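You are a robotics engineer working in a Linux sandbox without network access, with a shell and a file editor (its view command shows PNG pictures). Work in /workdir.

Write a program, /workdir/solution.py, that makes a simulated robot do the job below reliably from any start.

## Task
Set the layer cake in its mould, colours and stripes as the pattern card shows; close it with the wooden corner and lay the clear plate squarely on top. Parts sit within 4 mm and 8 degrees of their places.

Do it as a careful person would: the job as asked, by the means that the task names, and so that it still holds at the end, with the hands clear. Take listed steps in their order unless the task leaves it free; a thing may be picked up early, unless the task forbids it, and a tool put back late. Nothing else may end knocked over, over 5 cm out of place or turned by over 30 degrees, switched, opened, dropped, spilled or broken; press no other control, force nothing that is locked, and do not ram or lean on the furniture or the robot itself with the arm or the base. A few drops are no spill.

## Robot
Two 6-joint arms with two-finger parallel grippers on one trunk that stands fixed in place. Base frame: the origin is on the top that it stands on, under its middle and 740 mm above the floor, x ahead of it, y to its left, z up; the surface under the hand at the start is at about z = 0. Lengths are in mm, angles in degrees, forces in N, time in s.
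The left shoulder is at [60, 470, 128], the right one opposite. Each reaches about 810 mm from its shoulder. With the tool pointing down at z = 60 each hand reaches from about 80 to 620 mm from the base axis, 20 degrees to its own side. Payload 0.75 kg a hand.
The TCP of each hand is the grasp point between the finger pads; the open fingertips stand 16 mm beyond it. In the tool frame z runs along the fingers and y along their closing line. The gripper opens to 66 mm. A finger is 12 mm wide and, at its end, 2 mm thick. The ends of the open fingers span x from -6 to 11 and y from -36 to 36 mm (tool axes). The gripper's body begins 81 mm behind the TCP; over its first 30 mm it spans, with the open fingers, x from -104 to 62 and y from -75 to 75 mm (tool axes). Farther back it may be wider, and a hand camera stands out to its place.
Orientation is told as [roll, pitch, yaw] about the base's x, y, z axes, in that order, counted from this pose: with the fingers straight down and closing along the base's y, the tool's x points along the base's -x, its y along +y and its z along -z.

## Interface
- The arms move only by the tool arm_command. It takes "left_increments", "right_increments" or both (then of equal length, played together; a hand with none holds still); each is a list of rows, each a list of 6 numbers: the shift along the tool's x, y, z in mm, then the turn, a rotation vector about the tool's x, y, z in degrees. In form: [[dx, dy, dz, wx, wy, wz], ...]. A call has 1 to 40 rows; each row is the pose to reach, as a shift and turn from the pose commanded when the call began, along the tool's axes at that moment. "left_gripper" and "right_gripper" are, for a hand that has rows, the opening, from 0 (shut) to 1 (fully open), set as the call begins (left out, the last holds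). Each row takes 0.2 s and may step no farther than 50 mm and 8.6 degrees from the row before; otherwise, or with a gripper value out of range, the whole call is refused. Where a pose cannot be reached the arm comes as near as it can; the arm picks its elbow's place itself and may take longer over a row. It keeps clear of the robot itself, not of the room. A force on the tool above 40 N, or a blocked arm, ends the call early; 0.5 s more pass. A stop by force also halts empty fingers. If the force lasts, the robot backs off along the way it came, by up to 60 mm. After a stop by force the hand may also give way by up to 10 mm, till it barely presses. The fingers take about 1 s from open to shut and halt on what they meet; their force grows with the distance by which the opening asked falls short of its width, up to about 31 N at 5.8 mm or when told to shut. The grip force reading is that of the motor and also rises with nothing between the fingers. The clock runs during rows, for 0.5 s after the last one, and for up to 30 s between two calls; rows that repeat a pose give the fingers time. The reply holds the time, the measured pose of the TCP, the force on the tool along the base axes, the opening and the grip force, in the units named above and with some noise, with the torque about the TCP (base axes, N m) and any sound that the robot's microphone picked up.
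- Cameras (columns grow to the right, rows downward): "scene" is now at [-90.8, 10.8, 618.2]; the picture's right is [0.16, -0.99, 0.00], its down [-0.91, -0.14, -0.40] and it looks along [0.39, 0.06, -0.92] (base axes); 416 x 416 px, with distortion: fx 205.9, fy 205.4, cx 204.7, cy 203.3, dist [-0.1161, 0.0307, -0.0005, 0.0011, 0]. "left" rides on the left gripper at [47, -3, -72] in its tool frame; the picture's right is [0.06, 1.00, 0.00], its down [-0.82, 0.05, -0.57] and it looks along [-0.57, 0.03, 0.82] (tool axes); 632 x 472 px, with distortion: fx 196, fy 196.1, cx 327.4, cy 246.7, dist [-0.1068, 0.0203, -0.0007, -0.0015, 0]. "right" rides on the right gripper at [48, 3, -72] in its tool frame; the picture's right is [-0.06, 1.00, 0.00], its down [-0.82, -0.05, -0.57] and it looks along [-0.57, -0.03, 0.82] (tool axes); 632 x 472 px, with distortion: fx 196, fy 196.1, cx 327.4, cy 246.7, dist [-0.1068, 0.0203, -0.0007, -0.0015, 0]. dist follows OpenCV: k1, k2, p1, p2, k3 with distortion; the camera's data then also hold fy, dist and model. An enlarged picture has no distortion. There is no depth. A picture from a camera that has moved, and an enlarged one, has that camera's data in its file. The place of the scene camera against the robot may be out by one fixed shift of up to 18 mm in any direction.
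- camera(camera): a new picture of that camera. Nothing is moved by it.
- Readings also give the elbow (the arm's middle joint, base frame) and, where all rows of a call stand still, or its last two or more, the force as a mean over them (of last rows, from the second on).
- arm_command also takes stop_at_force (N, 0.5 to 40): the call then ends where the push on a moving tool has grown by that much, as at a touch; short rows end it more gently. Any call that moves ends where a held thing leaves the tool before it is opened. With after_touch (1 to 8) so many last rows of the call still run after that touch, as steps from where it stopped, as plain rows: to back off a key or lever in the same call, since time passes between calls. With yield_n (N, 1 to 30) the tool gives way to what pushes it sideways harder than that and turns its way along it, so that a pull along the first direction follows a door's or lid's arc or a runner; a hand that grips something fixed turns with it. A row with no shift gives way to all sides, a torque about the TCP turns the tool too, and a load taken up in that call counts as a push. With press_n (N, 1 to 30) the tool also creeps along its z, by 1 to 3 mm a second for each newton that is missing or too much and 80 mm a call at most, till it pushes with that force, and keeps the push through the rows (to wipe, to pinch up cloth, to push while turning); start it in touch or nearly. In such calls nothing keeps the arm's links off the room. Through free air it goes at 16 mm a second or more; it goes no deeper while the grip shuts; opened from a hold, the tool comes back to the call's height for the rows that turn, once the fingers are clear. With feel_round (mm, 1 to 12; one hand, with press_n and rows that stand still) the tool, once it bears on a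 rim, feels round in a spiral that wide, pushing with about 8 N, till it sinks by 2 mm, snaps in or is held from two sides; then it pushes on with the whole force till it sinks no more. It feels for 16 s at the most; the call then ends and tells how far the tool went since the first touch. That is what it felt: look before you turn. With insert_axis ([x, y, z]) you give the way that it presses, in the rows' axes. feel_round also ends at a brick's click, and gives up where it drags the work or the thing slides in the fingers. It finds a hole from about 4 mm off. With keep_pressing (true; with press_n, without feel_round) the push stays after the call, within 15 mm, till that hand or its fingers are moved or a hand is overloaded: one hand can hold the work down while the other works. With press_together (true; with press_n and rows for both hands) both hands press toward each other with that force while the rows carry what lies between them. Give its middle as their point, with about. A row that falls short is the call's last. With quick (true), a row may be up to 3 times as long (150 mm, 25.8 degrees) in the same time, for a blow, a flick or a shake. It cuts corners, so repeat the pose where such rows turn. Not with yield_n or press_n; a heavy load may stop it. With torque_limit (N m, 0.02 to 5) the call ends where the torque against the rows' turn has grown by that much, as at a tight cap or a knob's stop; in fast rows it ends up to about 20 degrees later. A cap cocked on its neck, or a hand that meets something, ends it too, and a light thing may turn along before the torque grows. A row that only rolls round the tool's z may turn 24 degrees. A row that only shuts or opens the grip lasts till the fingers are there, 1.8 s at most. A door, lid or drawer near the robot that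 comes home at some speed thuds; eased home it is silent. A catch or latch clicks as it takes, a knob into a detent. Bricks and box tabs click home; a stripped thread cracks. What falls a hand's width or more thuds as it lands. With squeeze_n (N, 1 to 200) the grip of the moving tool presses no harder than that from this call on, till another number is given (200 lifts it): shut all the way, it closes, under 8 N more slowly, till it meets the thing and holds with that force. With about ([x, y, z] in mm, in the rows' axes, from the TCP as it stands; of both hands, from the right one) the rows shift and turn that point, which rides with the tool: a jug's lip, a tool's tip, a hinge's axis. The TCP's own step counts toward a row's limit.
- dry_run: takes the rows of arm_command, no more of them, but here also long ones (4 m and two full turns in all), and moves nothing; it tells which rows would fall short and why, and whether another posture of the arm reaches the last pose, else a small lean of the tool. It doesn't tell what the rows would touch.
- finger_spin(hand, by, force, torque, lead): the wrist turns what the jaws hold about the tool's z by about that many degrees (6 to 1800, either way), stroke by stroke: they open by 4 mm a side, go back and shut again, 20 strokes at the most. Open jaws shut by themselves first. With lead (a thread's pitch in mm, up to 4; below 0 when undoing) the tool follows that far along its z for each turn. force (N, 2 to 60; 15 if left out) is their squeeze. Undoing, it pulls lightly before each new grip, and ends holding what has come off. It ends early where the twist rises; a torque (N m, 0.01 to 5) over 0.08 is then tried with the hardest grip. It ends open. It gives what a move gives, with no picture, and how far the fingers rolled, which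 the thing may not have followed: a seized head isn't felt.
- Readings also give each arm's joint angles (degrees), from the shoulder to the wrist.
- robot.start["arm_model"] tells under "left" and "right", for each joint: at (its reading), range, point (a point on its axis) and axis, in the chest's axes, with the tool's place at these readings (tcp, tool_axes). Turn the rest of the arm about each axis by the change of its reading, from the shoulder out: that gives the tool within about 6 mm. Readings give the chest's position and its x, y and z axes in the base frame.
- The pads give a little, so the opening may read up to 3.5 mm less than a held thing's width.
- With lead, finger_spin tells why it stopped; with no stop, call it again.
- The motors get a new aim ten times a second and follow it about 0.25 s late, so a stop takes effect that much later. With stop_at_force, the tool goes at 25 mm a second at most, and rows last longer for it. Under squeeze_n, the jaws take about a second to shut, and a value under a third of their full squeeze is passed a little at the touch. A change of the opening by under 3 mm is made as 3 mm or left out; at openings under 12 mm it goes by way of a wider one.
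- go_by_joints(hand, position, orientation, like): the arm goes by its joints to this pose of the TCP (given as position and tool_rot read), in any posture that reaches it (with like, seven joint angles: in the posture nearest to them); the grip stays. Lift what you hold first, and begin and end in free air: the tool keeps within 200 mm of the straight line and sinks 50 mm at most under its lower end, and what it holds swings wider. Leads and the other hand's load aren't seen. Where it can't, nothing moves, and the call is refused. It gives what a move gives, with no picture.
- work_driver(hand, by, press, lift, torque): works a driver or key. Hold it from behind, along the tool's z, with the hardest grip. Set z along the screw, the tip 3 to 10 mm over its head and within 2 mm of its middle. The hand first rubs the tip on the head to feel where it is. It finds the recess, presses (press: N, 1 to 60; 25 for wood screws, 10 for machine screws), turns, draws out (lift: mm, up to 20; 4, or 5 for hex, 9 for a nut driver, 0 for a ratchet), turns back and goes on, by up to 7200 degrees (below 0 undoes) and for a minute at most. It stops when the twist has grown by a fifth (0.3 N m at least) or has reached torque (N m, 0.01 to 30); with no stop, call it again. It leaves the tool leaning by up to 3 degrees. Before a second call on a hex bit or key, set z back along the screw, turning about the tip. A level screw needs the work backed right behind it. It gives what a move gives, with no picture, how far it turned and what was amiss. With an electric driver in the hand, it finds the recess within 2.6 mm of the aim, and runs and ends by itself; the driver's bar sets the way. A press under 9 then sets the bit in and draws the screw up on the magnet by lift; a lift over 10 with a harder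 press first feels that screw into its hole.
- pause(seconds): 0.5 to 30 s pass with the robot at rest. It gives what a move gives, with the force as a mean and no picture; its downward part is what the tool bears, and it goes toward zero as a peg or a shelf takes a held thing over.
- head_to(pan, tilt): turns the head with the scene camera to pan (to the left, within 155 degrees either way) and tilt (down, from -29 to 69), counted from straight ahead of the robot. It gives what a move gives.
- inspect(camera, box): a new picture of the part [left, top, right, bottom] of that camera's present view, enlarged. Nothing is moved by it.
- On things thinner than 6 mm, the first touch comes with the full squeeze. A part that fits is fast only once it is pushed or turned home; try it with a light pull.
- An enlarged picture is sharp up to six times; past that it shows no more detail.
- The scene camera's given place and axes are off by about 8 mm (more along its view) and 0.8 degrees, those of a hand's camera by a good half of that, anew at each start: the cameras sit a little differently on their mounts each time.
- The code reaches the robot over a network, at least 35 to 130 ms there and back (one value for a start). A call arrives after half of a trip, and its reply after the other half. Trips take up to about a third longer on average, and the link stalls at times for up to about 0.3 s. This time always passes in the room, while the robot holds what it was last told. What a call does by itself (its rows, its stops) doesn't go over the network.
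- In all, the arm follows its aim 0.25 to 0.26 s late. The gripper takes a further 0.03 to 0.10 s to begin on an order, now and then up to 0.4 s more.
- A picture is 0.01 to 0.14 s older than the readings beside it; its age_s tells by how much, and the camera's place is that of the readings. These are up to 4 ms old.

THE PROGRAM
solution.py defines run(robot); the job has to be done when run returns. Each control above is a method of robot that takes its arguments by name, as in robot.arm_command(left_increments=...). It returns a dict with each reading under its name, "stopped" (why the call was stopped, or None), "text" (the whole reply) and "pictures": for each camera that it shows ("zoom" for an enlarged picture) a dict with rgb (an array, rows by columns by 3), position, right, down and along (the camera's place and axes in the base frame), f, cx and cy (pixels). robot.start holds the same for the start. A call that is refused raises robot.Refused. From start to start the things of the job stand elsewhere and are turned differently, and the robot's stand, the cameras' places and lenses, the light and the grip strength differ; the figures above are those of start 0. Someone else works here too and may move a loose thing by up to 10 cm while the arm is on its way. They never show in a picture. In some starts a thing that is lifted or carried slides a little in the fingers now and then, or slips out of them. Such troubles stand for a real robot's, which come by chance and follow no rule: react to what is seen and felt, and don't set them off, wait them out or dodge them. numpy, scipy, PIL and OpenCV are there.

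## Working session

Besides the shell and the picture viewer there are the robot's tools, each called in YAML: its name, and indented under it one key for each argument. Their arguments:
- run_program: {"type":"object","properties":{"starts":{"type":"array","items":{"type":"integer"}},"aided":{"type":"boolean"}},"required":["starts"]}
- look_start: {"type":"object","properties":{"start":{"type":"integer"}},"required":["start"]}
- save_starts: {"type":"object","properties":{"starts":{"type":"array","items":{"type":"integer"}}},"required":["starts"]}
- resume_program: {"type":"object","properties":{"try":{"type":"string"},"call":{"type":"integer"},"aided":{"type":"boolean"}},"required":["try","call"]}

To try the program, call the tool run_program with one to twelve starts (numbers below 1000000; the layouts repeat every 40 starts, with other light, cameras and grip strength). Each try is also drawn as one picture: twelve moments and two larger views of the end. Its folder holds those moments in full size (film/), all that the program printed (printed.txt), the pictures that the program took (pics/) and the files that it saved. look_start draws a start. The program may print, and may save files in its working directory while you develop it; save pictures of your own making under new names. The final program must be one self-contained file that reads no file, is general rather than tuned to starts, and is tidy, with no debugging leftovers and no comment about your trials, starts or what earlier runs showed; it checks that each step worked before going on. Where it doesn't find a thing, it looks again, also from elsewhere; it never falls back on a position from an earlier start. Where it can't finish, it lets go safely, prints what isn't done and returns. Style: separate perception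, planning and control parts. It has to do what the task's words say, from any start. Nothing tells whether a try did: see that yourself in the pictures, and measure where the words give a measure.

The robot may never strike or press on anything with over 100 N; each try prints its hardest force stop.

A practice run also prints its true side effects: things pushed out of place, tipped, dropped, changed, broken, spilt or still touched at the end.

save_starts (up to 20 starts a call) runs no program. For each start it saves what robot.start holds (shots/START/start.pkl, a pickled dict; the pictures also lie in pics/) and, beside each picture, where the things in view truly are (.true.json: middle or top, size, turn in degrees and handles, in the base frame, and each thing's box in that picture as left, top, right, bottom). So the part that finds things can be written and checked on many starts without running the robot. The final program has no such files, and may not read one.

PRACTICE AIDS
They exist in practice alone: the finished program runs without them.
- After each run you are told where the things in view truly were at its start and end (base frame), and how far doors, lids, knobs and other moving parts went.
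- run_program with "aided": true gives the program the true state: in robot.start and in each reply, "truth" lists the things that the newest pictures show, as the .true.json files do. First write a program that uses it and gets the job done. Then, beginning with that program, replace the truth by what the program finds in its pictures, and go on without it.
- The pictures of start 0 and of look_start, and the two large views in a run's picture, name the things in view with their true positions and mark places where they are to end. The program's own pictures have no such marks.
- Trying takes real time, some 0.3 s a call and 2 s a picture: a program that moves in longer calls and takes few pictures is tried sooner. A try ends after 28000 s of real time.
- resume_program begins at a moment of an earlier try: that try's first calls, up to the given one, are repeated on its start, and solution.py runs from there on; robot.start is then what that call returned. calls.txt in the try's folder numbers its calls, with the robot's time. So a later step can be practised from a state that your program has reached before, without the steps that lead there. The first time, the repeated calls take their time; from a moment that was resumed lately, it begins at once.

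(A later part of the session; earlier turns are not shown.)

```bash
cd /workdir; cat src/40_models.py src/50_survey.py | head -c 29000
```

```text
def block_body(pose, colour, stretch=(1, 1, 1)):
    """A block stands on its origin; its stripes run along its x. A grip changes its shape by stretch."""
    half = BLOCK / 2

    def paint(points):
        across = np.abs(points[:, 1:2]) / stretch[1]
        return np.where((across > STRIPE_FROM) & (across < STRIPE_TO), CREAM, CAKE[colour])

    def stretched(points):
        return (np.array(points) - (0, 0, BLOCK_HEIGHT / 2)) * stretch + (0, 0, BLOCK_HEIGHT / 2)

    edges = outline(square(half, half), 0, BLOCK_HEIGHT)
    for y in (-STRIPE_TO, -STRIPE_FROM, STRIPE_FROM, STRIPE_TO):
        path = [(-half, y, 0), (-half, y, BLOCK_HEIGHT), (half, y, BLOCK_HEIGHT), (half, y, 0)]
        edges += zip(path, path[1:])
    corners = box_corners((-half, -half, 0), (half, half, BLOCK_HEIGHT))
    return Body(colour + " block", pose, [Solid(stretched(corners), paint)], stretched(edges), colour)


def as_gripped(thing, hold, gap):
    """How a thing looks that lies in the fingers as hold tells: cake is squashed between them."""
    if not thing.colour:
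        return thing
    squash = min(1.0, (gap + 0.55) / BLOCK)
    return block_body(thing.pose, thing.colour, np.where(np.abs(hold[1, :3]) > 0.7, squash, 1.0))


def mould_body(pose):
    """The mould has its origin on the table, under the middle of the cake."""
    inner, outer, end = WALL_INSIDE, WALL_OUTSIDE, -WALL_END
    solids = [Solid(box_corners((-SLAB_HALF, -SLAB_HALF, SLAB_FOOT), (SLAB_HALF, SLAB_HALF, FLOOR)), WHITE),
              Solid(box_corners((inner, end, FLOOR), (outer, outer, WALL_TOP)), WOOD),
              Solid(box_corners((end, inner, FLOOR), (outer, outer, WALL_TOP)), WOOD)]
    for pin in apply(CORNER_SEAT, HOLES):
        solids.append(Solid([(*point, z) for point in circle(PIN_RADIUS, 8, pin) for z in (FLOOR, PIN_TOP)], STEEL))
    ring = [(inner, inner), (inner, end), (outer, end), (outer, outer), (end, outer), (end, inner)]
    edges = outline(ring, FLOOR, WALL_TOP) + outline(square(SLAB_HALF, SLAB_HALF), SLAB_FOOT, FLOOR - 0.3)
    return Body("mould", pose, solids, edges)


def corner_body(pose):
    """The wooden corner has its origin at the foot of its inner angle and its legs along x and y."""
    out, end = -LEG_WIDTH, LEG_LENGTH

    def paint(points):
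        in_hole = np.linalg.norm(points[:, None, :2] - HOLES[:, :2], axis=2).min(1, keepdims=True) < HOLE_RADIUS
        return np.where(in_hole, 0.35, 1.0) * WOOD

    solids = [Solid(box_corners((out, out, 0), (end, 0, LEG_HEIGHT)), paint),
              Solid(box_corners((out, out, 0), (0, end, LEG_HEIGHT)), paint)]
    edges = outline([(0, 0), (end, 0), (end, out), (out, out), (out, end), (0, end)], 0, LEG_HEIGHT)
    for hole in HOLES:
        edges += outline(circle(HOLE_RADIUS, 20, hole), 0, LEG_HEIGHT)[::3]
    return Body("wooden corner", pose, solids, edges)


def fingers_body(pose, gap):
    """The fingers have the tool's axes and their origin midway between their tips."""
    solids, edges = [], []
    for side in (-1, 1):
        def point(near, outer, back):
            x = 5 + 0.2 * back if near else -5 - 0.367 * back
            return x, side * (gap / 2 + (1.65 + 0.435 * back if outer else 0.1 * back)), -back

        solids.append(Solid([point(n, o, b) for n in (0, 1) for o in (0, 1) for b in (0, 60)], BLACK))
        knuckle = [(x, side * (gap / 2 + y), z) for x, z in ((-30, -50), (14, -50), (25, -58), (25, -80), (-30, -80))
                   for y in (6, 23)]
        solids.append(Solid(knuckle, BLACK))
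        edges += [(point(1, 1, 0), point(1, 1, 25)), (point(1, 0, 0), point(0, 0, 0)),
                  (point(0, 0, 0), point(0, 0, 30)), (point(1, 0, 0), point(1, 1, 0))]
    return Body("fingers", pose, solids, edges)


def plate_body(pose):
    """The clear plate shows little but its knob; the origin is in the middle of its underside."""
    ring = circle(KNOB_RADIUS, 24)
    corners = [(*point, z) for point in ring for z in (PLATE_THICKNESS, KNOB_TOP)]
    return Body("plate", pose, [Solid(corners, BLACK)], outline(ring, PLATE_THICKNESS, KNOB_TOP), gloss=0.65)


def trays_under(blocks):
    """The pieces of white tray on which some of the blocks stand."""
    piece = Solid(box_corners((-60, -60, 0), (60, 60, TRAY_TOP - 0.5)), WHITE)
    return [Body("tray", shift(*block.middle[:2], 0), [piece]) for block in blocks
            if block.colour and abs(block.level - TRAY_TOP) < 3.5]


# ----------------------------------------------------------------------------------------------
# Perception, part 2: finding the things in a picture
# ----------------------------------------------------------------------------------------------

def stitched(tiles):
    """One picture out of enlarged parts of the same view."""
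    f = min(tile["f"] for tile in tiles)
    centres = np.array([(tile["cx"], tile["cy"]) for tile in tiles])
    scales = np.array([[f / tile["f"]] for tile in tiles])
    low = (-centres * scales).min(0)
    size = (((np.array(tiles[0]["rgb"].shape[1::-1]) - 1 - centres) * scales).max(0) - low).astype(int)
    total = np.zeros((size[1], size[0], 4), np.float32)
    for tile, centre, scale in zip(tiles, centres, scales[:, 0]):
        layers = np.dstack([tile["rgb"], np.ones(tile["rgb"].shape[:2])]).astype(np.float32)
        total += cv2.warpAffine(layers, np.c_[np.eye(2) * scale, -centre * scale - low], tuple(size))
    return dict(tiles[0], rgb=total[..., :3] / np.maximum(total[..., 3:], 1e-3), f=f, cx=-low[0], cy=-low[1])


def white_gain(rgb):
    """The gains that give the brightest pale parts of a picture the colour WHITE."""
    smooth = cv2.blur(rgb.astype(np.float32), (5, 5)).reshape(-1, 3)
    pale = smooth.min(1)
    return np.array(WHITE) / np.median(smooth[pale >= np.percentile(pale, 96)], axis=0)


def nearest_colours(view, colours):
    """For each named colour, the pixels that are nearest to one of its shades, whatever their brightness."""
    smooth = cv2.GaussianBlur(view.rgb, (0, 0), 0.7) + 1
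    hue = smooth / smooth.sum(2, keepdims=True)
    distances = [np.min([((hue - np.float32(rgb) / sum(rgb)) ** 2).sum(2) for rgb in shades], axis=0)
                 for shades in colours.values()]
    nearest, brightness = np.argmin(distances, axis=0), smooth.max(2)
    masks = {name: (nearest == number) & (brightness > 25) for number, name in enumerate(colours)}
    return dict(masks, black=brightness < 62)


def colour_masks(view):
    colours = dict(CAKE, wood=WOOD, cream=CREAM, table=TABLE, white=WHITE)
    return nearest_colours(view, {name: [rgb] for name, rgb in colours.items()})


def cake_masks(view):
    """As colour_masks, but a pixel that is more cake than cream counts as cake."""
    colours = {name: [rgb, 0.75 * np.array(rgb) + 0.25 * np.array(CREAM)] for name, rgb in CAKE.items()}
    return nearest_colours(view, dict(colours, wood=[WOOD], cream=[CREAM], table=[TABLE], white=[WHITE]))


def blobs(mask, close=1, erode=1):
    """The pixels of each patch of a mask, the largest first, with gaps closed and threads removed."""
    mask = cv2.morphologyEx(mask.astype(np.uint8), cv2.MORPH_CLOSE, np.ones((close, close)))
    mask = cv2.morphologyEx(mask, cv2.MORPH_OPEN, np.ones((erode, erode)))
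    _, labels, stats, _ = cv2.connectedComponentsWithStats(mask)
    patches = []
    for label in 1 + np.argsort(-stats[1:, 4]):
        left, top, width, height, area = stats[label]
        if area >= 40:
            patches.append(np.argwhere(labels[top:top + height, left:left + width] == label)[:, ::-1] + (left, top))
    return patches


def patch_size(view, patch, level):
    """The middle of a patch on a level, and the side in mm of a square as large."""
    middle = view.on_level(patch.mean(0), level)
    return middle, np.sqrt(len(patch)) / view.scale(middle)


def fit_alone(view, body, others=()):
    """Fits a thing that lies flat, in a view whose distance from it is a little uncertain."""
    level = body.place[2]
    fit(view, {body: (5, 5, 6, 0, 0, 5)}, others=others, reaches=(4, 3, 2.5))
    body.pose[:3, 3] = view.on_level(view.project(body.place), level)
    return body


def votes_from(view, mask, bodies, colour=None):
    """1 on the mask and -1 beside it, but 0 on the bodies, unless the mask's colour can't be theirs."""
    votes = np.where(mask, 1, -1).astype(np.float32)
    for body in bodies:
        covered = np.zeros(mask.shape, np.uint8)
        for solid in body.solids:
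            hull = cv2.convexHull(view.project(apply(body.pose, solid.corners)).round().astype(np.int32))
            cv2.fillConvexPoly(covered, hull, 1)
            cv2.polylines(covered, [hull], True, 1, 2)
        if colour and body.colour != colour:
            covered &= ~mask
        votes[covered > 0] = 0
    return votes


def ballot(view, votes, factor):
    """A view and its votes, made smaller by the factor if that is below 1."""
    factor = min(1.0, factor)
    return view.shrunk(factor), cv2.resize(votes, None, fx=factor, fy=factor, interpolation=cv2.INTER_AREA)


def stamp(ballots, body, grid):
    """Shifts a body by that step of the grid at which all of it that isn't cream agrees best with the votes.

    Each ballot is a view and its votes. It tells how well they agree, from -1 to 1.
    """
    total, middle = np.zeros(grid.shape[:2]), body.middle
    for view, votes in ballots:
        part = view.around(body.corners(), 4)
        pixels = np.mgrid[:part.size[1], :part.size[0]][::-1].reshape(2, -1).T
        _, colour, owner = (layer.reshape(*part.size[::-1], -1) for layer in render(part, [body], pixels))
        covered, hue = owner[..., 0] == 0, colour / colour.sum(2, keepdims=True)
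        coloured = covered & (np.abs(hue - np.divide(CREAM, sum(CREAM))).max(2) > 0.01)
        plain = cv2.dilate(covered.astype(np.uint8), np.ones((7, 7))).astype(bool) & ~coloured
        weights = (coloured / max(coloured.sum(), 1) - plain / max(plain.sum(), 1)).astype(np.float32)
        offsets = view.project(middle + grid) - view.project(middle)
        wider = view.around(body.corners(), 5 + np.abs(offsets).max())
        scores = cv2.matchTemplate(votes[wider.window], weights, cv2.TM_CCORR)
        scores /= np.maximum(cv2.matchTemplate(np.abs(votes[wider.window]), np.abs(weights), cv2.TM_CCORR), 1.3)
        total += view.pick(scores, offsets + wider.centre - part.centre) / len(ballots)
    body.pose = shift(*grid.reshape(-1, 3)[total.argmax()]) @ body.pose
    return float(total.max())


def steps_within(span, height, pitch):
    """A grid of steps, as rows by columns by 3."""
    level, upward = np.arange(-span, span + 0.1, pitch), np.arange(-height, height + 0.1, pitch)
    return np.stack(np.meshgrid(level, level, upward), -1).reshape(len(level), -1, 3)


def stamp_all(ballots, body, poses, grid):
    """The poses to which stamping leads from those given, each with its score, the best first."""
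    results = []
    for pose in poses:
        body.pose = pose
        results.append((stamp(ballots, body, grid), body.pose))
    return sorted(results, key=lambda result: -result[0])


def tumbled_poses(middle):
    """A block's poses about its middle, in steps of about 15 degrees."""
    tilts = [turn(x=tilt) @ turn(z=spin) for tilt in range(0, 91, 15)
             for spin in np.linspace(0, 180, max(1, round(12 * np.sin(tilt * RAD))), endpoint=False)]
    return [shift(*middle) @ turn(z=yaw) @ tilt @ shift(z=-BLOCK_HEIGHT / 2)
            for tilt in tilts for yaw in range(0, 360, 15)]


def levelled(pose):
    """A block's pose turned about its middle till it lies on a face."""
    axis = pose[:3, np.abs(pose[2, :3]).argmax()]
    spin = Rotation.align_vectors([(0, 0, np.sign(axis[2]))], [axis])[0].as_rotvec(degrees=True)
    return nudged(pose @ shift(z=BLOCK_HEIGHT / 2), np.r_[0, 0, 0, spin]) @ shift(z=-BLOCK_HEIGHT / 2)


def make_out_block(views, block, others):
    """Measures how a block lies of which only the rough place is known; tells whether the views show it."""
    ballots = []
    for view in views:
        votes = votes_from(view, cake_masks(view)[block.colour], others + view.carried(), block.colour)
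        ballots.append(ballot(view, votes, 0.8 / view.scale(block.middle)))
    poses = tumbled_poses((*block.middle[:2], FLOOR + BLOCK))
    for grid, count in ((steps_within(36, 40, 4), 80), (steps_within(8, 8, 2), 8)):
        poses = [pose for _, pose in stamp_all(ballots, block, poses, grid)[:count]]
    others, results = others + trays_under(others), []
    for _ in range(2):
        for pose, is_level in product(poses, (True, False)):
            block.pose, slant = (levelled(pose), 0.3) if is_level else (pose, 6)
            match = fit_jointly(views, block, lever(block.place - block.middle) * (3, 3, 3, slant, slant, 6), others)
            score = stamp(ballots, block, steps_within(0, 0, 1))
            results.append((match + score / 2 + is_level / 20, match, score, block.pose))
        _, block.match, score, block.pose = max(results, key=lambda result: result[0])
        poses = [block.pose @ turn(z=90)]   # the same shape, with its stripes the other way
    return block.match > 0.6 and score > 0.55


def follow(view, bodies):
    """The level motion that the bodies have made all together, or None if they aren't to be seen."""
    pose = view.pose
    for span, yaws in ((10, (0,)), (110, np.arange(-30, 31, 3))):
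        view.pose = inv(search(view, bodies, span, yaws, cells=int(3 + span / 3))[1]) @ pose
        fit(view, dict.fromkeys(bodies, 0.0), (6, 6, 2, 0, 0, 3))
        motion, view.pose = pose @ inv(view.pose), pose
        if share_met(bodies) > 0.55:
            return shift(z=-motion[2, 3]) @ motion
    return None


def is_in_place(view, thing, things):
    """Whether one of the things is still about where it was, or too well hidden to tell."""
    probe, others = copy.copy(thing), [other for other in things if other is not thing]
    fit(view, {probe: (2, 2, 0, 0, 0, 2)}, others=others, reaches=(4, 3, 2.5))
    return probe.match > 0.55 or probe.seen < 10


def read_card(masks):
    """The pattern as rows from the back, of cells from the left: (colour, stripes run left to right)."""
    patches = blobs(np.any([masks[name] for name in [*CAKE, "cream"]], axis=0), close=5, erode=15)
    if not patches or len(patches[0]) < 8000:
        return None
    patch = patches[0]
    corners = [patch[(patch @ way).argmax()] for way in ((-1, -1), (1, -1), (1, 1), (-1, 1))]
    warp = cv2.getPerspectiveTransform(np.float32(corners), np.float32([(0, 0), (160, 0), (160, 160), (0, 160)]))
    upright = {name: cv2.warpPerspective(masks[name].astype(np.float32), warp, (160, 160)) for name in CAKE}
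    pattern = []
    for top in range(0, 160, 40):
        pattern.append([])
        for left in range(0, 160, 40):
            cells = {name: image[top + 6:top + 34, left + 6:left + 34] for name, image in upright.items()}
            colour = max(cells, key=lambda name: cells[name].mean())
            across, along = cells[colour].mean(1).std(), cells[colour].mean(0).std()
            if cells[colour].mean() < 0.3 or max(across, along) < 2 * min(across, along):
                return None
            pattern[-1].append((colour, bool(across > along)))
    return pattern


def find_angle(view, masks, make, chord, level, clear_of=None):
    """A thing whose wood is L-shaped; midway between the ends of the L, its own x and y are chord."""
    found = []
    for patch in blobs(masks["wood"], erode=5):
        points = view.on_level(patch, level)[:, :2]
        along = points @ np.linalg.eigh(np.cov(points.T))[1][:, 1]
        first, last = points[along.argmin()], points[along.argmax()]
        middle = (first + last) / 2
        if not 150 < norm(last - first) < 250 or clear_of and norm(middle - clear_of.place[:2]) < 40:
            continue
        heading = np.degrees(np.arctan2(*(last - first)[::-1])) + 45
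        guesses = [make(flat(*middle, 0, heading + half) @ shift(-chord, -chord)) for half in (0, 180)]
        for guess in guesses:
            guess.pose = search(view, [guess], 16, np.arange(-12, 13, 2), cells=8)[1] @ guess.pose
            found.append(fit_alone(view, guess))
    return max((body for body in found if body.match > 0.7), key=lambda body: body.match, default=None)


def find_mould(view, masks):
    return find_angle(view, masks, mould_body, (WALL_OUTSIDE - WALL_END) / 2, WALL_TOP - 10)


def find_corner(view, masks, mould):
    return find_angle(view, masks, corner_body, (LEG_LENGTH - LEG_WIDTH) / 2, LEG_HEIGHT - 10, mould)


def find_fallen_corner(view, masks, scene):
    """The wooden corner where it lies askew, on the mould or against it."""
    others = [thing for thing in scene.things() if thing is not scene.corner]
    walls = Body("walls", scene.mould.pose, [solid for solid in scene.mould.solids if solid.paint == WOOD])
    like_wood = [walls, *(body for body in others if body.colour == "orange")]
    votes = votes_from(view, masks["wood"], like_wood + view.carried())
    tilts = [(0, 0), *circle(12, 6), *circle(24, 10), *circle(36, 12)]
    for patch in blobs(votes > 0, close=3, erode=7)[:3]:
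        middle, size = patch_size(view, patch, FLOOR + LEG_HEIGHT / 2)
        if size < 25 or not scene.has_room_at(middle):
            continue
        corner = corner_body(np.eye(4))
        poses = [shift(*middle) @ turn(*tilt) @ turn(z=yaw) @ shift(*-corner.middle)
                 for tilt in tilts for yaw in range(0, 360, 10)]
        ballots = [ballot(view, votes, 0.4 / view.scale(middle))]
        for grid, count in ((steps_within(72, 0, 4), 60), (steps_within(8, 0, 2), 8)):
            poses = [pose for _, pose in stamp_all(ballots, corner, poses, grid)[:count]]
        way = view.pose[:3, 3] - middle
        starts = [shift(*way * rise / way[2]) @ pose for pose in poses for rise in (-15, 25)]
        if fit_best(view, corner, starts, lever(corner.place - corner.middle) * (8, 8, 20, 8, 8, 6), others) > 0.65:
            return corner
    return None


def plate_turn(view, plate, others):
    """By how much the plate's pose has to turn to lie on the pale square round its knob, and how clear that is."""
    reach = int(1.5 * PLATE_HALF) + 6
    grid = np.mgrid[-reach:reach + 1, -reach:reach + 1].T
    pixels = view.project(apply(plate.pose, np.dstack([grid, np.full(grid.shape[:2], PLATE_THICKNESS)])))
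    rgb = view.pick(cv2.GaussianBlur(view.rgb, (0, 0), 0.8), pixels) + 1
    pale = cv2.GaussianBlur(rgb.min(2) / rgb.max(2), (0, 0), 0.8)
    behind = render(view, [*others, *view.carried()], pixels.reshape(-1, 2))[1].reshape(rgb.shape).astype(np.float32)
    even = cv2.morphologyEx(behind, cv2.MORPH_GRADIENT, np.ones((7, 7))).max(2) < 5
    vivid = behind.min(2) < 0.8 * behind.max(2)
    usable = (even & vivid & (rgb.max(2) > 60) & view.inside(pixels, 3)).astype(np.float32)
    yaws = np.arange(-45, 45, 0.5)
    way = np.exp(1j * RAD * (yaws[:, None, None] + np.arange(0, 360, 90)[:, None]))
    along = 1j * np.arange(-48, 49, 2)

    def sample(image, out):
        points = (way * (out + along)).reshape(len(yaws), -1)
        return view.pick(image, np.dstack([points.real, points.imag]) + reach).reshape(len(yaws), 4, -1)

    sides = [(np.clip((sample(pale, out - 1.5) - sample(pale, out + 1.5)) / 0.06, -1, 1) * sample(usable, out)).mean(2)
             for out in PLATE_HALF + np.arange(-3, 3.1, 0.5)]
    scores = np.max(sides, axis=0).mean(1)
    return yaws[scores.argmax()], scores.max() - np.median(scores)


def square_up(view, plate, others):
    """Turns the plate's pose to lie on its rim; tells whether that could be made out."""
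    yaw, clarity = plate_turn(view, plate, others)
    if clarity > 0.2:
        plate.pose = plate.pose @ turn(z=yaw)
    return clarity > 0.2


def fit_leaning_plate(view, pixel, mould, others):
    """The plate whose knob is seen at that pixel, if it has one edge on the table and leans on the mould."""
    def leaning_pose(axes):
        slant = lean_of(axes) * RAD
        knob = view.on_level(pixel, PLATE_HALF * np.sin(slant) + KNOB_MIDDLE * np.cos(slant))
        return shift(*knob - axes[:3, 3]) @ axes @ shift(z=-KNOB_MIDDLE)

    hinge = np.cross((0, 0, 1), view.on_level(pixel, FLOOR) - mould.place)
    starts = [leaning_pose(turn(*tilt * apply(turn(z=aside), hinge / norm(hinge))))
              for tilt in range(8, 60, 10) for aside in (0, -30, 30)]
    plate = plate_body(starts[0])
    for _ in range(2):
        fit_best(view, plate, starts, lever((0, 0, -KNOB_MIDDLE)) * (2, 2, 0, 5, 5, 0), others, enough=1.0)
        starts = [leaning_pose(plate.pose)]
    return plate


def find_plate(view, masks, scene):
    """The plate on the table, on the cake, or leaning on the mould."""
    found, others = [], [thing for thing in scene.things() if thing is not scene.plate]
    for patch in blobs(masks["black"], erode=3):
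        pixel = patch.mean(0)
        out = np.abs(apply(inv(scene.mould.pose), view.on_level(pixel, PLATE_SEAT[2, 3] + KNOB_MIDDLE))[:2]).max()
        level = PLATE_SEAT[2, 3] if out < WALL_INSIDE else 0.0
        middle, size = patch_size(view, patch, level + KNOB_MIDDLE)
        if 13 < size < 30 and scene.has_room_at(middle):
            plate = fit_alone(view, plate_body(shift(*middle[:2], level)), others)
            if plate.match > 0.6 and square_up(view, plate, others):
                found.append((plate.match, plate))
            if not level and scene.mould.distance([middle]) < 1.4 * PLATE_HALF:
                plate = fit_leaning_plate(view, pixel, scene.mould, others)
                if plate.match > 0.8:
                    found.append((plate.match - 0.1, plate))
    return max(found, key=lambda entry: entry[0], default=(0, None))[1]


def level_under(view, masks, scene, pixel):
    """The height of what a block seen at that pixel rests on: the cake, the mould, a tray or the table."""
    on_cake, on_floor = (view.on_level(pixel, level + BLOCK / 2) for level in (FLOOR + BLOCK_HEIGHT, FLOOR))
    if any(block.distance([on_cake - (0, 0, BLOCK)]) < 2 for block in scene.cake.values()):
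        return FLOOR + BLOCK_HEIGHT
    if np.abs(apply(inv(scene.mould.pose), on_floor)[:2]).max() < SLAB_HALF:
        return FLOOR
    around = view.around([view.on_level(pixel, TRAY_TOP)], 30 * view.scale(on_floor))
    white, table = (masks[name][around.window].sum() for name in ("white", "table"))
    return TRAY_TOP if white > 0.7 * table else 0.0


def find_blocks(view, scene, colour, count):
    """Up to so many blocks that the scene doesn't know of. A patch that shows several gives them up one by one.

    A block that doesn't plainly stand on a tray isn't known: it lies about there, but not just so.
    """
    masks, blocks, doubtful = cake_masks(view), [], []
    known = scene.things() + view.carried()
    votes = votes_from(view, masks[colour], known, colour)
    patches = blobs(votes > 0, close=7, erode=7)
    while patches:
        patch = patches.pop()
        level = level_under(view, masks, scene, patch.mean(0))
        middle, size = patch_size(view, patch, level + BLOCK_HEIGHT / 2)
        if not 14 < size < 90 or not scene.has_room_at(middle):
            continue
        block, poses = block_body(np.eye(4), colour), [flat(*middle[:2], level, yaw) for yaw in range(0, 180, 10)]
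        score, block.pose = stamp_all([(view, votes)], block, poses, steps_within(max(16, 1.5 * size - 45), 0, 1))[0]
        fit_alone(view, block, trays_under([block]) + known + blocks)
        block.is_known = score > 0.6 and block.match > 0.75 and level == TRAY_TOP
        if block.is_known:
            blocks.append(block)
            votes = votes_from(view, masks[colour], known + blocks, colour)
            rest = np.zeros(votes.shape, bool)
            rest[patch[:, 1], patch[:, 0]] = True
            patches += blobs(votes_from(view, rest, [block]) > 0, erode=7)
        else:
            block.pose = shift(*middle[:2], level)
            doubtful.append((min(size, 35) + 20 * score, block))
    return (blocks + [block for _, block in sorted(doubtful, key=lambda entry: -entry[0])])[:count]


def find_backdrop(view, masks):
    """Points along the foot of the cards and the wall behind the job."""
    patch = blobs(masks["white"], erode=9)[0]
    lowest = np.zeros(view.size[0])
    np.maximum.at(lowest, patch[:, 0], patch[:, 1])
    columns = np.flatnonzero(lowest)[::8]
    return view.on_level(np.c_[columns, lowest[columns]], 0.0)
```

```bash
cd /workdir; cat src/40_models.py src/50_survey.py | tail -c +29001; cat src/55_eyes.py
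```

```text
# ----------------------------------------------------------------------------------------------
# Perception, part 3: the cameras, and what is known of the table
# ----------------------------------------------------------------------------------------------

class Scene:
    """The things as last seen. The cake holds the blocks in the mould by (row, column).

    The spots are the places on the trays where the blocks stood at first.
    """

    def __init__(self):
        self.pattern = self.mould = self.corner = self.plate = self.backdrop = None
        self.loose, self.spots, self.cake = [], [], {}
        self.closed = self.covered = False
        self.held = set()

    def things(self):
        """All that rests on the table or in the mould."""
        things = [self.mould, self.corner, self.plate, *self.cake.values(), *self.loose]
        return [thing for thing in things if thing and thing not in self.held]

    def lacking(self, colour):
        """How many blocks of that colour the pattern needs beyond those that are known."""
        needed = [cell[0] for row in self.pattern for cell in row]
        return needed.count(colour) - [thing.colour for thing in [*self.things(), *self.held]].count(colour)

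    def missing(self):
        """The names of what the job needs and isn't known."""
        names = [name for name in ("corner", "plate") if not getattr(self, name)]
        return names + [colour + " block" for colour in CAKE if self.lacking(colour) > 0]

    def unknown(self):
        """The blocks of which only the rough place is known."""
        return [block for block in self.loose if not block.is_known]

    def has_room_at(self, point):
        """Whether a point is before the cards."""
        if self.backdrop is None:
            return point[0] < 480
        return point[0] < min(520, self.backdrop[np.abs(self.backdrop[:, 1] - point[1]).argsort()[:3], 0].min())

    def around(self, thing):
        return [other for other in self.things()
                if other is not thing and other.is_known and other.distance([thing.middle]) < 120]

    def is_on_mould(self, thing):
        local = apply(inv(self.mould.pose), thing.corners())
        return bool((np.abs(local[:, :2]).max(1) < SLAB_HALF).any())

    def is_stray(self, block):
        return lean_of(block.pose) > 8 or block.level > TRAY_TOP + 6 or self.is_on_mould(block)

    def clear_height(self):
        """The height at which things can be carried over all others."""
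        top = max([thing.corners()[:, 2].max() for thing in self.things()], default=0.0)
        return max(CARRY_HEIGHT, top + 15)

    def undone(self):
        count = len(CELLS) - len(self.cake)
        steps = [(count, f"{count} blocks aren't in the mould"), (not self.closed, "the wooden corner isn't on"),
                 (not self.covered, "the plate isn't on top")]
        return [words for is_open, words in steps if is_open]

    def set_in_mould(self):
        parts = [part for part, is_set in ((self.corner, self.closed), (self.plate, self.covered)) if is_set]
        return [self.mould, *self.cake.values(), *parts]

    def move_mould(self, pose):
        motion = pose @ inv(self.mould.pose)
        for body in self.set_in_mould():
            body.pose = motion @ body.pose

    def in_mould(self, body):
        return inv(self.mould.pose) @ body.pose


def add_lacking_blocks(view, scene):
    for colour in CAKE:
        if scene.lacking(colour) > 0:
            scene.loose += find_blocks(view, scene, colour, scene.lacking(colour))


class HeadEye:
    """The scene camera, which sees the whole table."""

    AIMS = [(0, 62), (-14, 66), (14, 58)]

    def __init__(self, robot):
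        self.robot = robot
        self.aim = None
        self.correction = np.eye(4)

    def view(self, attempt=0):
        """A new and sharp picture of the whole table; each attempt is made from another angle."""
        aim = self.AIMS[attempt % len(self.AIMS)]
        if aim != self.aim:
            self.robot.head_to(pan=aim[0], tilt=aim[1])
            self.aim = aim
        lens = self.robot.start["pictures"]["scene"]
        tiles = []
        for down in (-0.33, 0.19):
            for right in (-0.5, 0.0, 0.5):
                centre = np.array([lens["cx"] + right * lens["f"], lens["cy"] + down * lens["f"]])
                box = np.clip(np.r_[centre - 0.3 * lens["f"], centre + 0.3 * lens["f"]], 0, lens["rgb"].shape[0])
                tiles.append(self.robot.inspect(camera="scene", box=box.astype(int).tolist())["pictures"]["zoom"])
        picture = stitched(tiles)
        view = View(picture, white_gain(picture["rgb"]))
        view.pose = view.read @ self.correction
        return view

    def survey(self, scene, attempt):
        """Brings the scene up to date with a new view, but for what the hands hold."""
        view = self.view(attempt)
        masks = colour_masks(view)
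        scene.pattern = scene.pattern or read_card(masks)
        if not scene.pattern:
            raise Trouble("the pattern card can't be read")
        self.survey_mould(view, masks, scene)
        self.survey_parts(view, masks, scene)
        self.survey_blocks(view, scene)
        if scene.backdrop is None:
            self.calibrate(view, scene)
            self.survey_blocks(view, scene)
            scene.backdrop = find_backdrop(view, masks)
            scene.spots = [block.place.copy() for block in scene.loose if block.is_known]

    def survey_mould(self, view, masks, scene):
        """Follows the mould, or else finds it, and by its size the camera's true height."""
        motion = follow(view, scene.set_in_mould()) if scene.mould else None
        if motion is not None:
            return scene.move_mould(motion @ scene.mould.pose)
        believed = view.pose
        for rise in (0, 15, -15, 30, -30):
            view.pose = raised(believed, rise)
            found = find_mould(view, masks)
            if found:
                fit(view, {found: (15, 15, 0, 0, 0, 3)}, (0, 0, 15, 0, 0, 0), reaches=(6, 4, 3, 2.5))
                scene.mould = scene.mould or found
                return scene.move_mould(found.pose)
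        raise Trouble("the mould can't be found")

    def survey_parts(self, view, masks, scene):
        scene.closed = scene.closed and is_in_place(view, scene.corner, scene.things())
        scene.covered = scene.covered and is_in_place(view, scene.plate, scene.things())
        if not scene.closed and scene.corner not in scene.held:
            scene.corner = find_corner(view, masks, scene.mould) or find_fallen_corner(view, masks, scene)
        if not scene.covered and scene.plate not in scene.held:
            scene.plate = find_plate(view, masks, scene)

    def survey_blocks(self, view, scene):
        """Keeps the blocks that are still where they were, and looks for the others."""
        scene.loose = [block for block in scene.loose if block.is_known]
        if scene.loose:
            others = scene.set_in_mould() + trays_under(scene.loose)
            fit(view, dict.fromkeys(scene.loose, (3, 3, 0, 0, 0, 3)), others=others, reaches=(5, 3, 2.5))
            scene.loose = [block for block in scene.loose if block.match > 0.6]
        add_lacking_blocks(view, scene)
        if not scene.closed and not scene.missing() and not scene.unknown():
            scene.cake = {cell: block for cell, block in scene.cake.items() if is_in_place(view, block, scene.things())}
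            add_lacking_blocks(view, scene)

    def calibrate(self, view, scene):
        """Finds the camera's height and slant from the known sizes and levels of the things."""
        play = {thing: (15, 15, 0, 0, 0, 3) for thing in scene.things() if thing.is_known}
        fit(view, play, (0, 0, 12, 0.8, 0.8, 0), trays_under(scene.loose), reaches=(5, 4, 3, 2.5))
        self.correction = inv(view.read) @ view.pose


class HandEye:
    """The camera on a hand. What it sees tells where that hand truly is."""

    NEAR, WIDE = [167, 78, 487, 318], [47, 0, 607, 420]
    # How a held thing may have moved in the fingers: across them, along them, and swung between them
    SLIDES = [(0, 0, 0), (0, 3, 0), (0, 0, 12), (0, 0, -12), (4, 0, 0), (-4, 0, 0), (0, 6, 0), (0, 3, 24), (0, 3, -24)]
    KNOB_SLIDES = [(0, along, 0) for along in (0, 4, 8, 12)]
    PLAY, KNOB_PLAY = (2, 1, 2, 1.5, 3, 1.5), (1, 1, 3, 0, 0, 0)

    def __init__(self, robot, arm):
        self.robot, self.arm = robot, arm
        self.gain = white_gain(robot.start["pictures"][arm.side]["rgb"])

    def view(self, wide=False):
        """A new picture, placed where the hand is believed to be, with the fingers and their load."""
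        arm = self.arm
        reply = self.robot.inspect(camera=arm.side, box=self.WIDE if wide else self.NEAR)
        view = View(reply["pictures"]["zoom"], self.gain)
        arm.read = view.read @ inv(arm.mount)
        view.pose = arm.tool @ arm.mount
        view.carry(fingers_body(arm.tip, arm.gap + 0.5))
        if arm.held:
            arm.held.pose = arm.tip @ arm.hold
            view.held = as_gripped(arm.held, arm.hold, arm.gap)
            view.carry(view.held)
        return view

    def find_fingers(self):
        """Measures where the empty fingers lie in the camera's view; tells whether it could."""
        view = self.view()
        view.riders.clear()
        guesses = [fingers_body(self.arm.tool @ shift(x, y, 17), self.arm.gap) for x in (-3, 3, 9) for y in (-6, 0, 6)]
        for guess in guesses:
            fit(view, {guess: (5, 5, 5, 0.5, 0.5, 0.5)}, reaches=(12, 8, 5, 3, 2.5))
        best = max(guesses, key=lambda guess: guess.match * guess.seen)
        if best.match > 0.7:
            self.arm.fingers = inv(self.arm.tool) @ best.pose
        return best.match > 0.7

    def locate(self, view, anchors, play, others=()):
        """Finds the hand's pose against the anchors, then against all things in play, which it refines.

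        It tells whether the anchors were where they can be; if not, nothing changes.
        """
        arm, believed = self.arm, view.pose
        rest = [*others, *(body for body in play if body not in anchors)]
        spans = (6,) if arm.drift.is_fresh(arm.joints) else (6, 28, 60)
        if align(view, anchors, rest, spans) < 0.55:
            view.pose = believed
            return False
        fit(view, play, (6, 6, 6, 2, 2, 2), others, (5, 3, 2.5))
        tool = view.pose @ inv(arm.mount)
        to_tool = lever(tool[:3, 3] - view.pose[:3, 3])
        arm.drift.learn(arm.joints, step_between(arm.read, tool), to_tool @ view.doubt @ to_tool.T)
        return True

    def locate_near(self, view, scene, place):
        """Finds the hand's pose among the well-known blocks round a place, and the mould if that is near."""
        near = [block for block in scene.loose if block.is_known and norm(block.place - place) < 140]
        play = dict.fromkeys(near, (1, 1, 0, 0, 0, 4))
        if norm(scene.mould.place - place) < 150:
            play.update(dict.fromkeys(scene.set_in_mould(), 0.0))
        others = [block for block in scene.loose if block not in play] + trays_under(scene.loose)
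        return bool(play) and self.locate(view, list(play), play, others)

    def locate_block(self, view, scene, block):
        """Finds the hand's pose among the things round a loose block, and that block's own pose."""
        if not self.locate_near(view, scene, block.place):
            return False
        others = scene.around(block)
        if block.match < 0.75:
            fit_best(view, block, [block.pose], (2, 2, 2, 3, 3, 4), others + trays_under(scene.loose))
        return block.match > 0.6

    def search(self, scene):
        """Looks for the things that the scene camera has missed."""
        view = self.view(wide=True)
        self.locate_near(view, scene, self.arm.tip[:3, 3] * (1, 1, 0))
        add_lacking_blocks(view, scene)
        masks = colour_masks(view)
        scene.corner = scene.corner or find_corner(view, masks, scene.mould) or find_fallen_corner(view, masks, scene)
        scene.plate = scene.plate or find_plate(view, masks, scene)

    def locate_part(self, view, scene, part):
        """Finds the hand's pose against the wooden corner or the plate, wherever that lies."""
        if scene.is_on_mould(part) and (part is scene.corner or lean_of(part.pose) < 1):
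            return self.locate_mould(view, scene, [part]) and self.find_in_mould(view, scene, part, [part.pose])
        if not self.locate(view, [part], {part: 0.0}):
            return False
        if part is scene.plate:
            square_up(view, part, [scene.mould])
        return True

    def locate_mould(self, view, scene, others=()):
        play = {body: (0.4, 0.4, 0, 0, 0, 0.7) for body in scene.set_in_mould()}
        play[scene.mould] = 0.0
        return self.locate(view, list(play), play, others)

    def find_in_mould(self, view, scene, thing, guesses):
        """Measures the pose of a thing that should lie as one of the guesses has it; tells whether it could."""
        others = [body for body in scene.set_in_mould() if body is not thing]
        if thing is not scene.plate:
            return fit_best(view, thing, guesses, (2, 2, 1.5, 3, 3, 3), others) > 0.6
        fit_best(view, thing, guesses, (3, 3, 0, 0, 0, 0), others)
        square_up(view, thing, others)
        return thing.match > 0.65

    def check_hold(self, view, others, anew=False):
        """Tells whether the held thing is in the fingers; measures how it lies there, anew or if it has slid."""
        arm, held = self.arm, view.held
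        del view.riders[held]
        tip = view.pose @ inv(arm.mount) @ arm.fingers
        held.pose = tip @ arm.hold
        is_plate = held.name == "plate"
        slides, play = (self.KNOB_SLIDES, self.KNOB_PLAY) if is_plate else (self.SLIDES, self.PLAY)
        fit(view, {held: 0.0}, others=others, reaches=(2.5,))
        if anew or held.match < 0.75:
            starts = [tip @ shift(x, 0, z) @ turn(y=swing) @ arm.hold for x, z, swing in slides]
            steps = lever(held.place - tip[:3, 3]) @ np.kron(np.eye(2), tip[:3, :3]) * play
            fit_best(view, held, starts, steps, others, enough=0.8)
        if is_plate:    # the fingers hide much of the knob, so their gap tells whether it is there
            held.pose = held.pose if held.match > 0.35 else tip @ arm.hold
            square_up(view, held, others)
        found = arm.gap > KNOB_RADIUS if is_plate else held.match > 0.6
        if found:
            arm.hold = inv(tip) @ held.pose
        held.pose = tip @ arm.hold
        view.carry(held)
        return found
```

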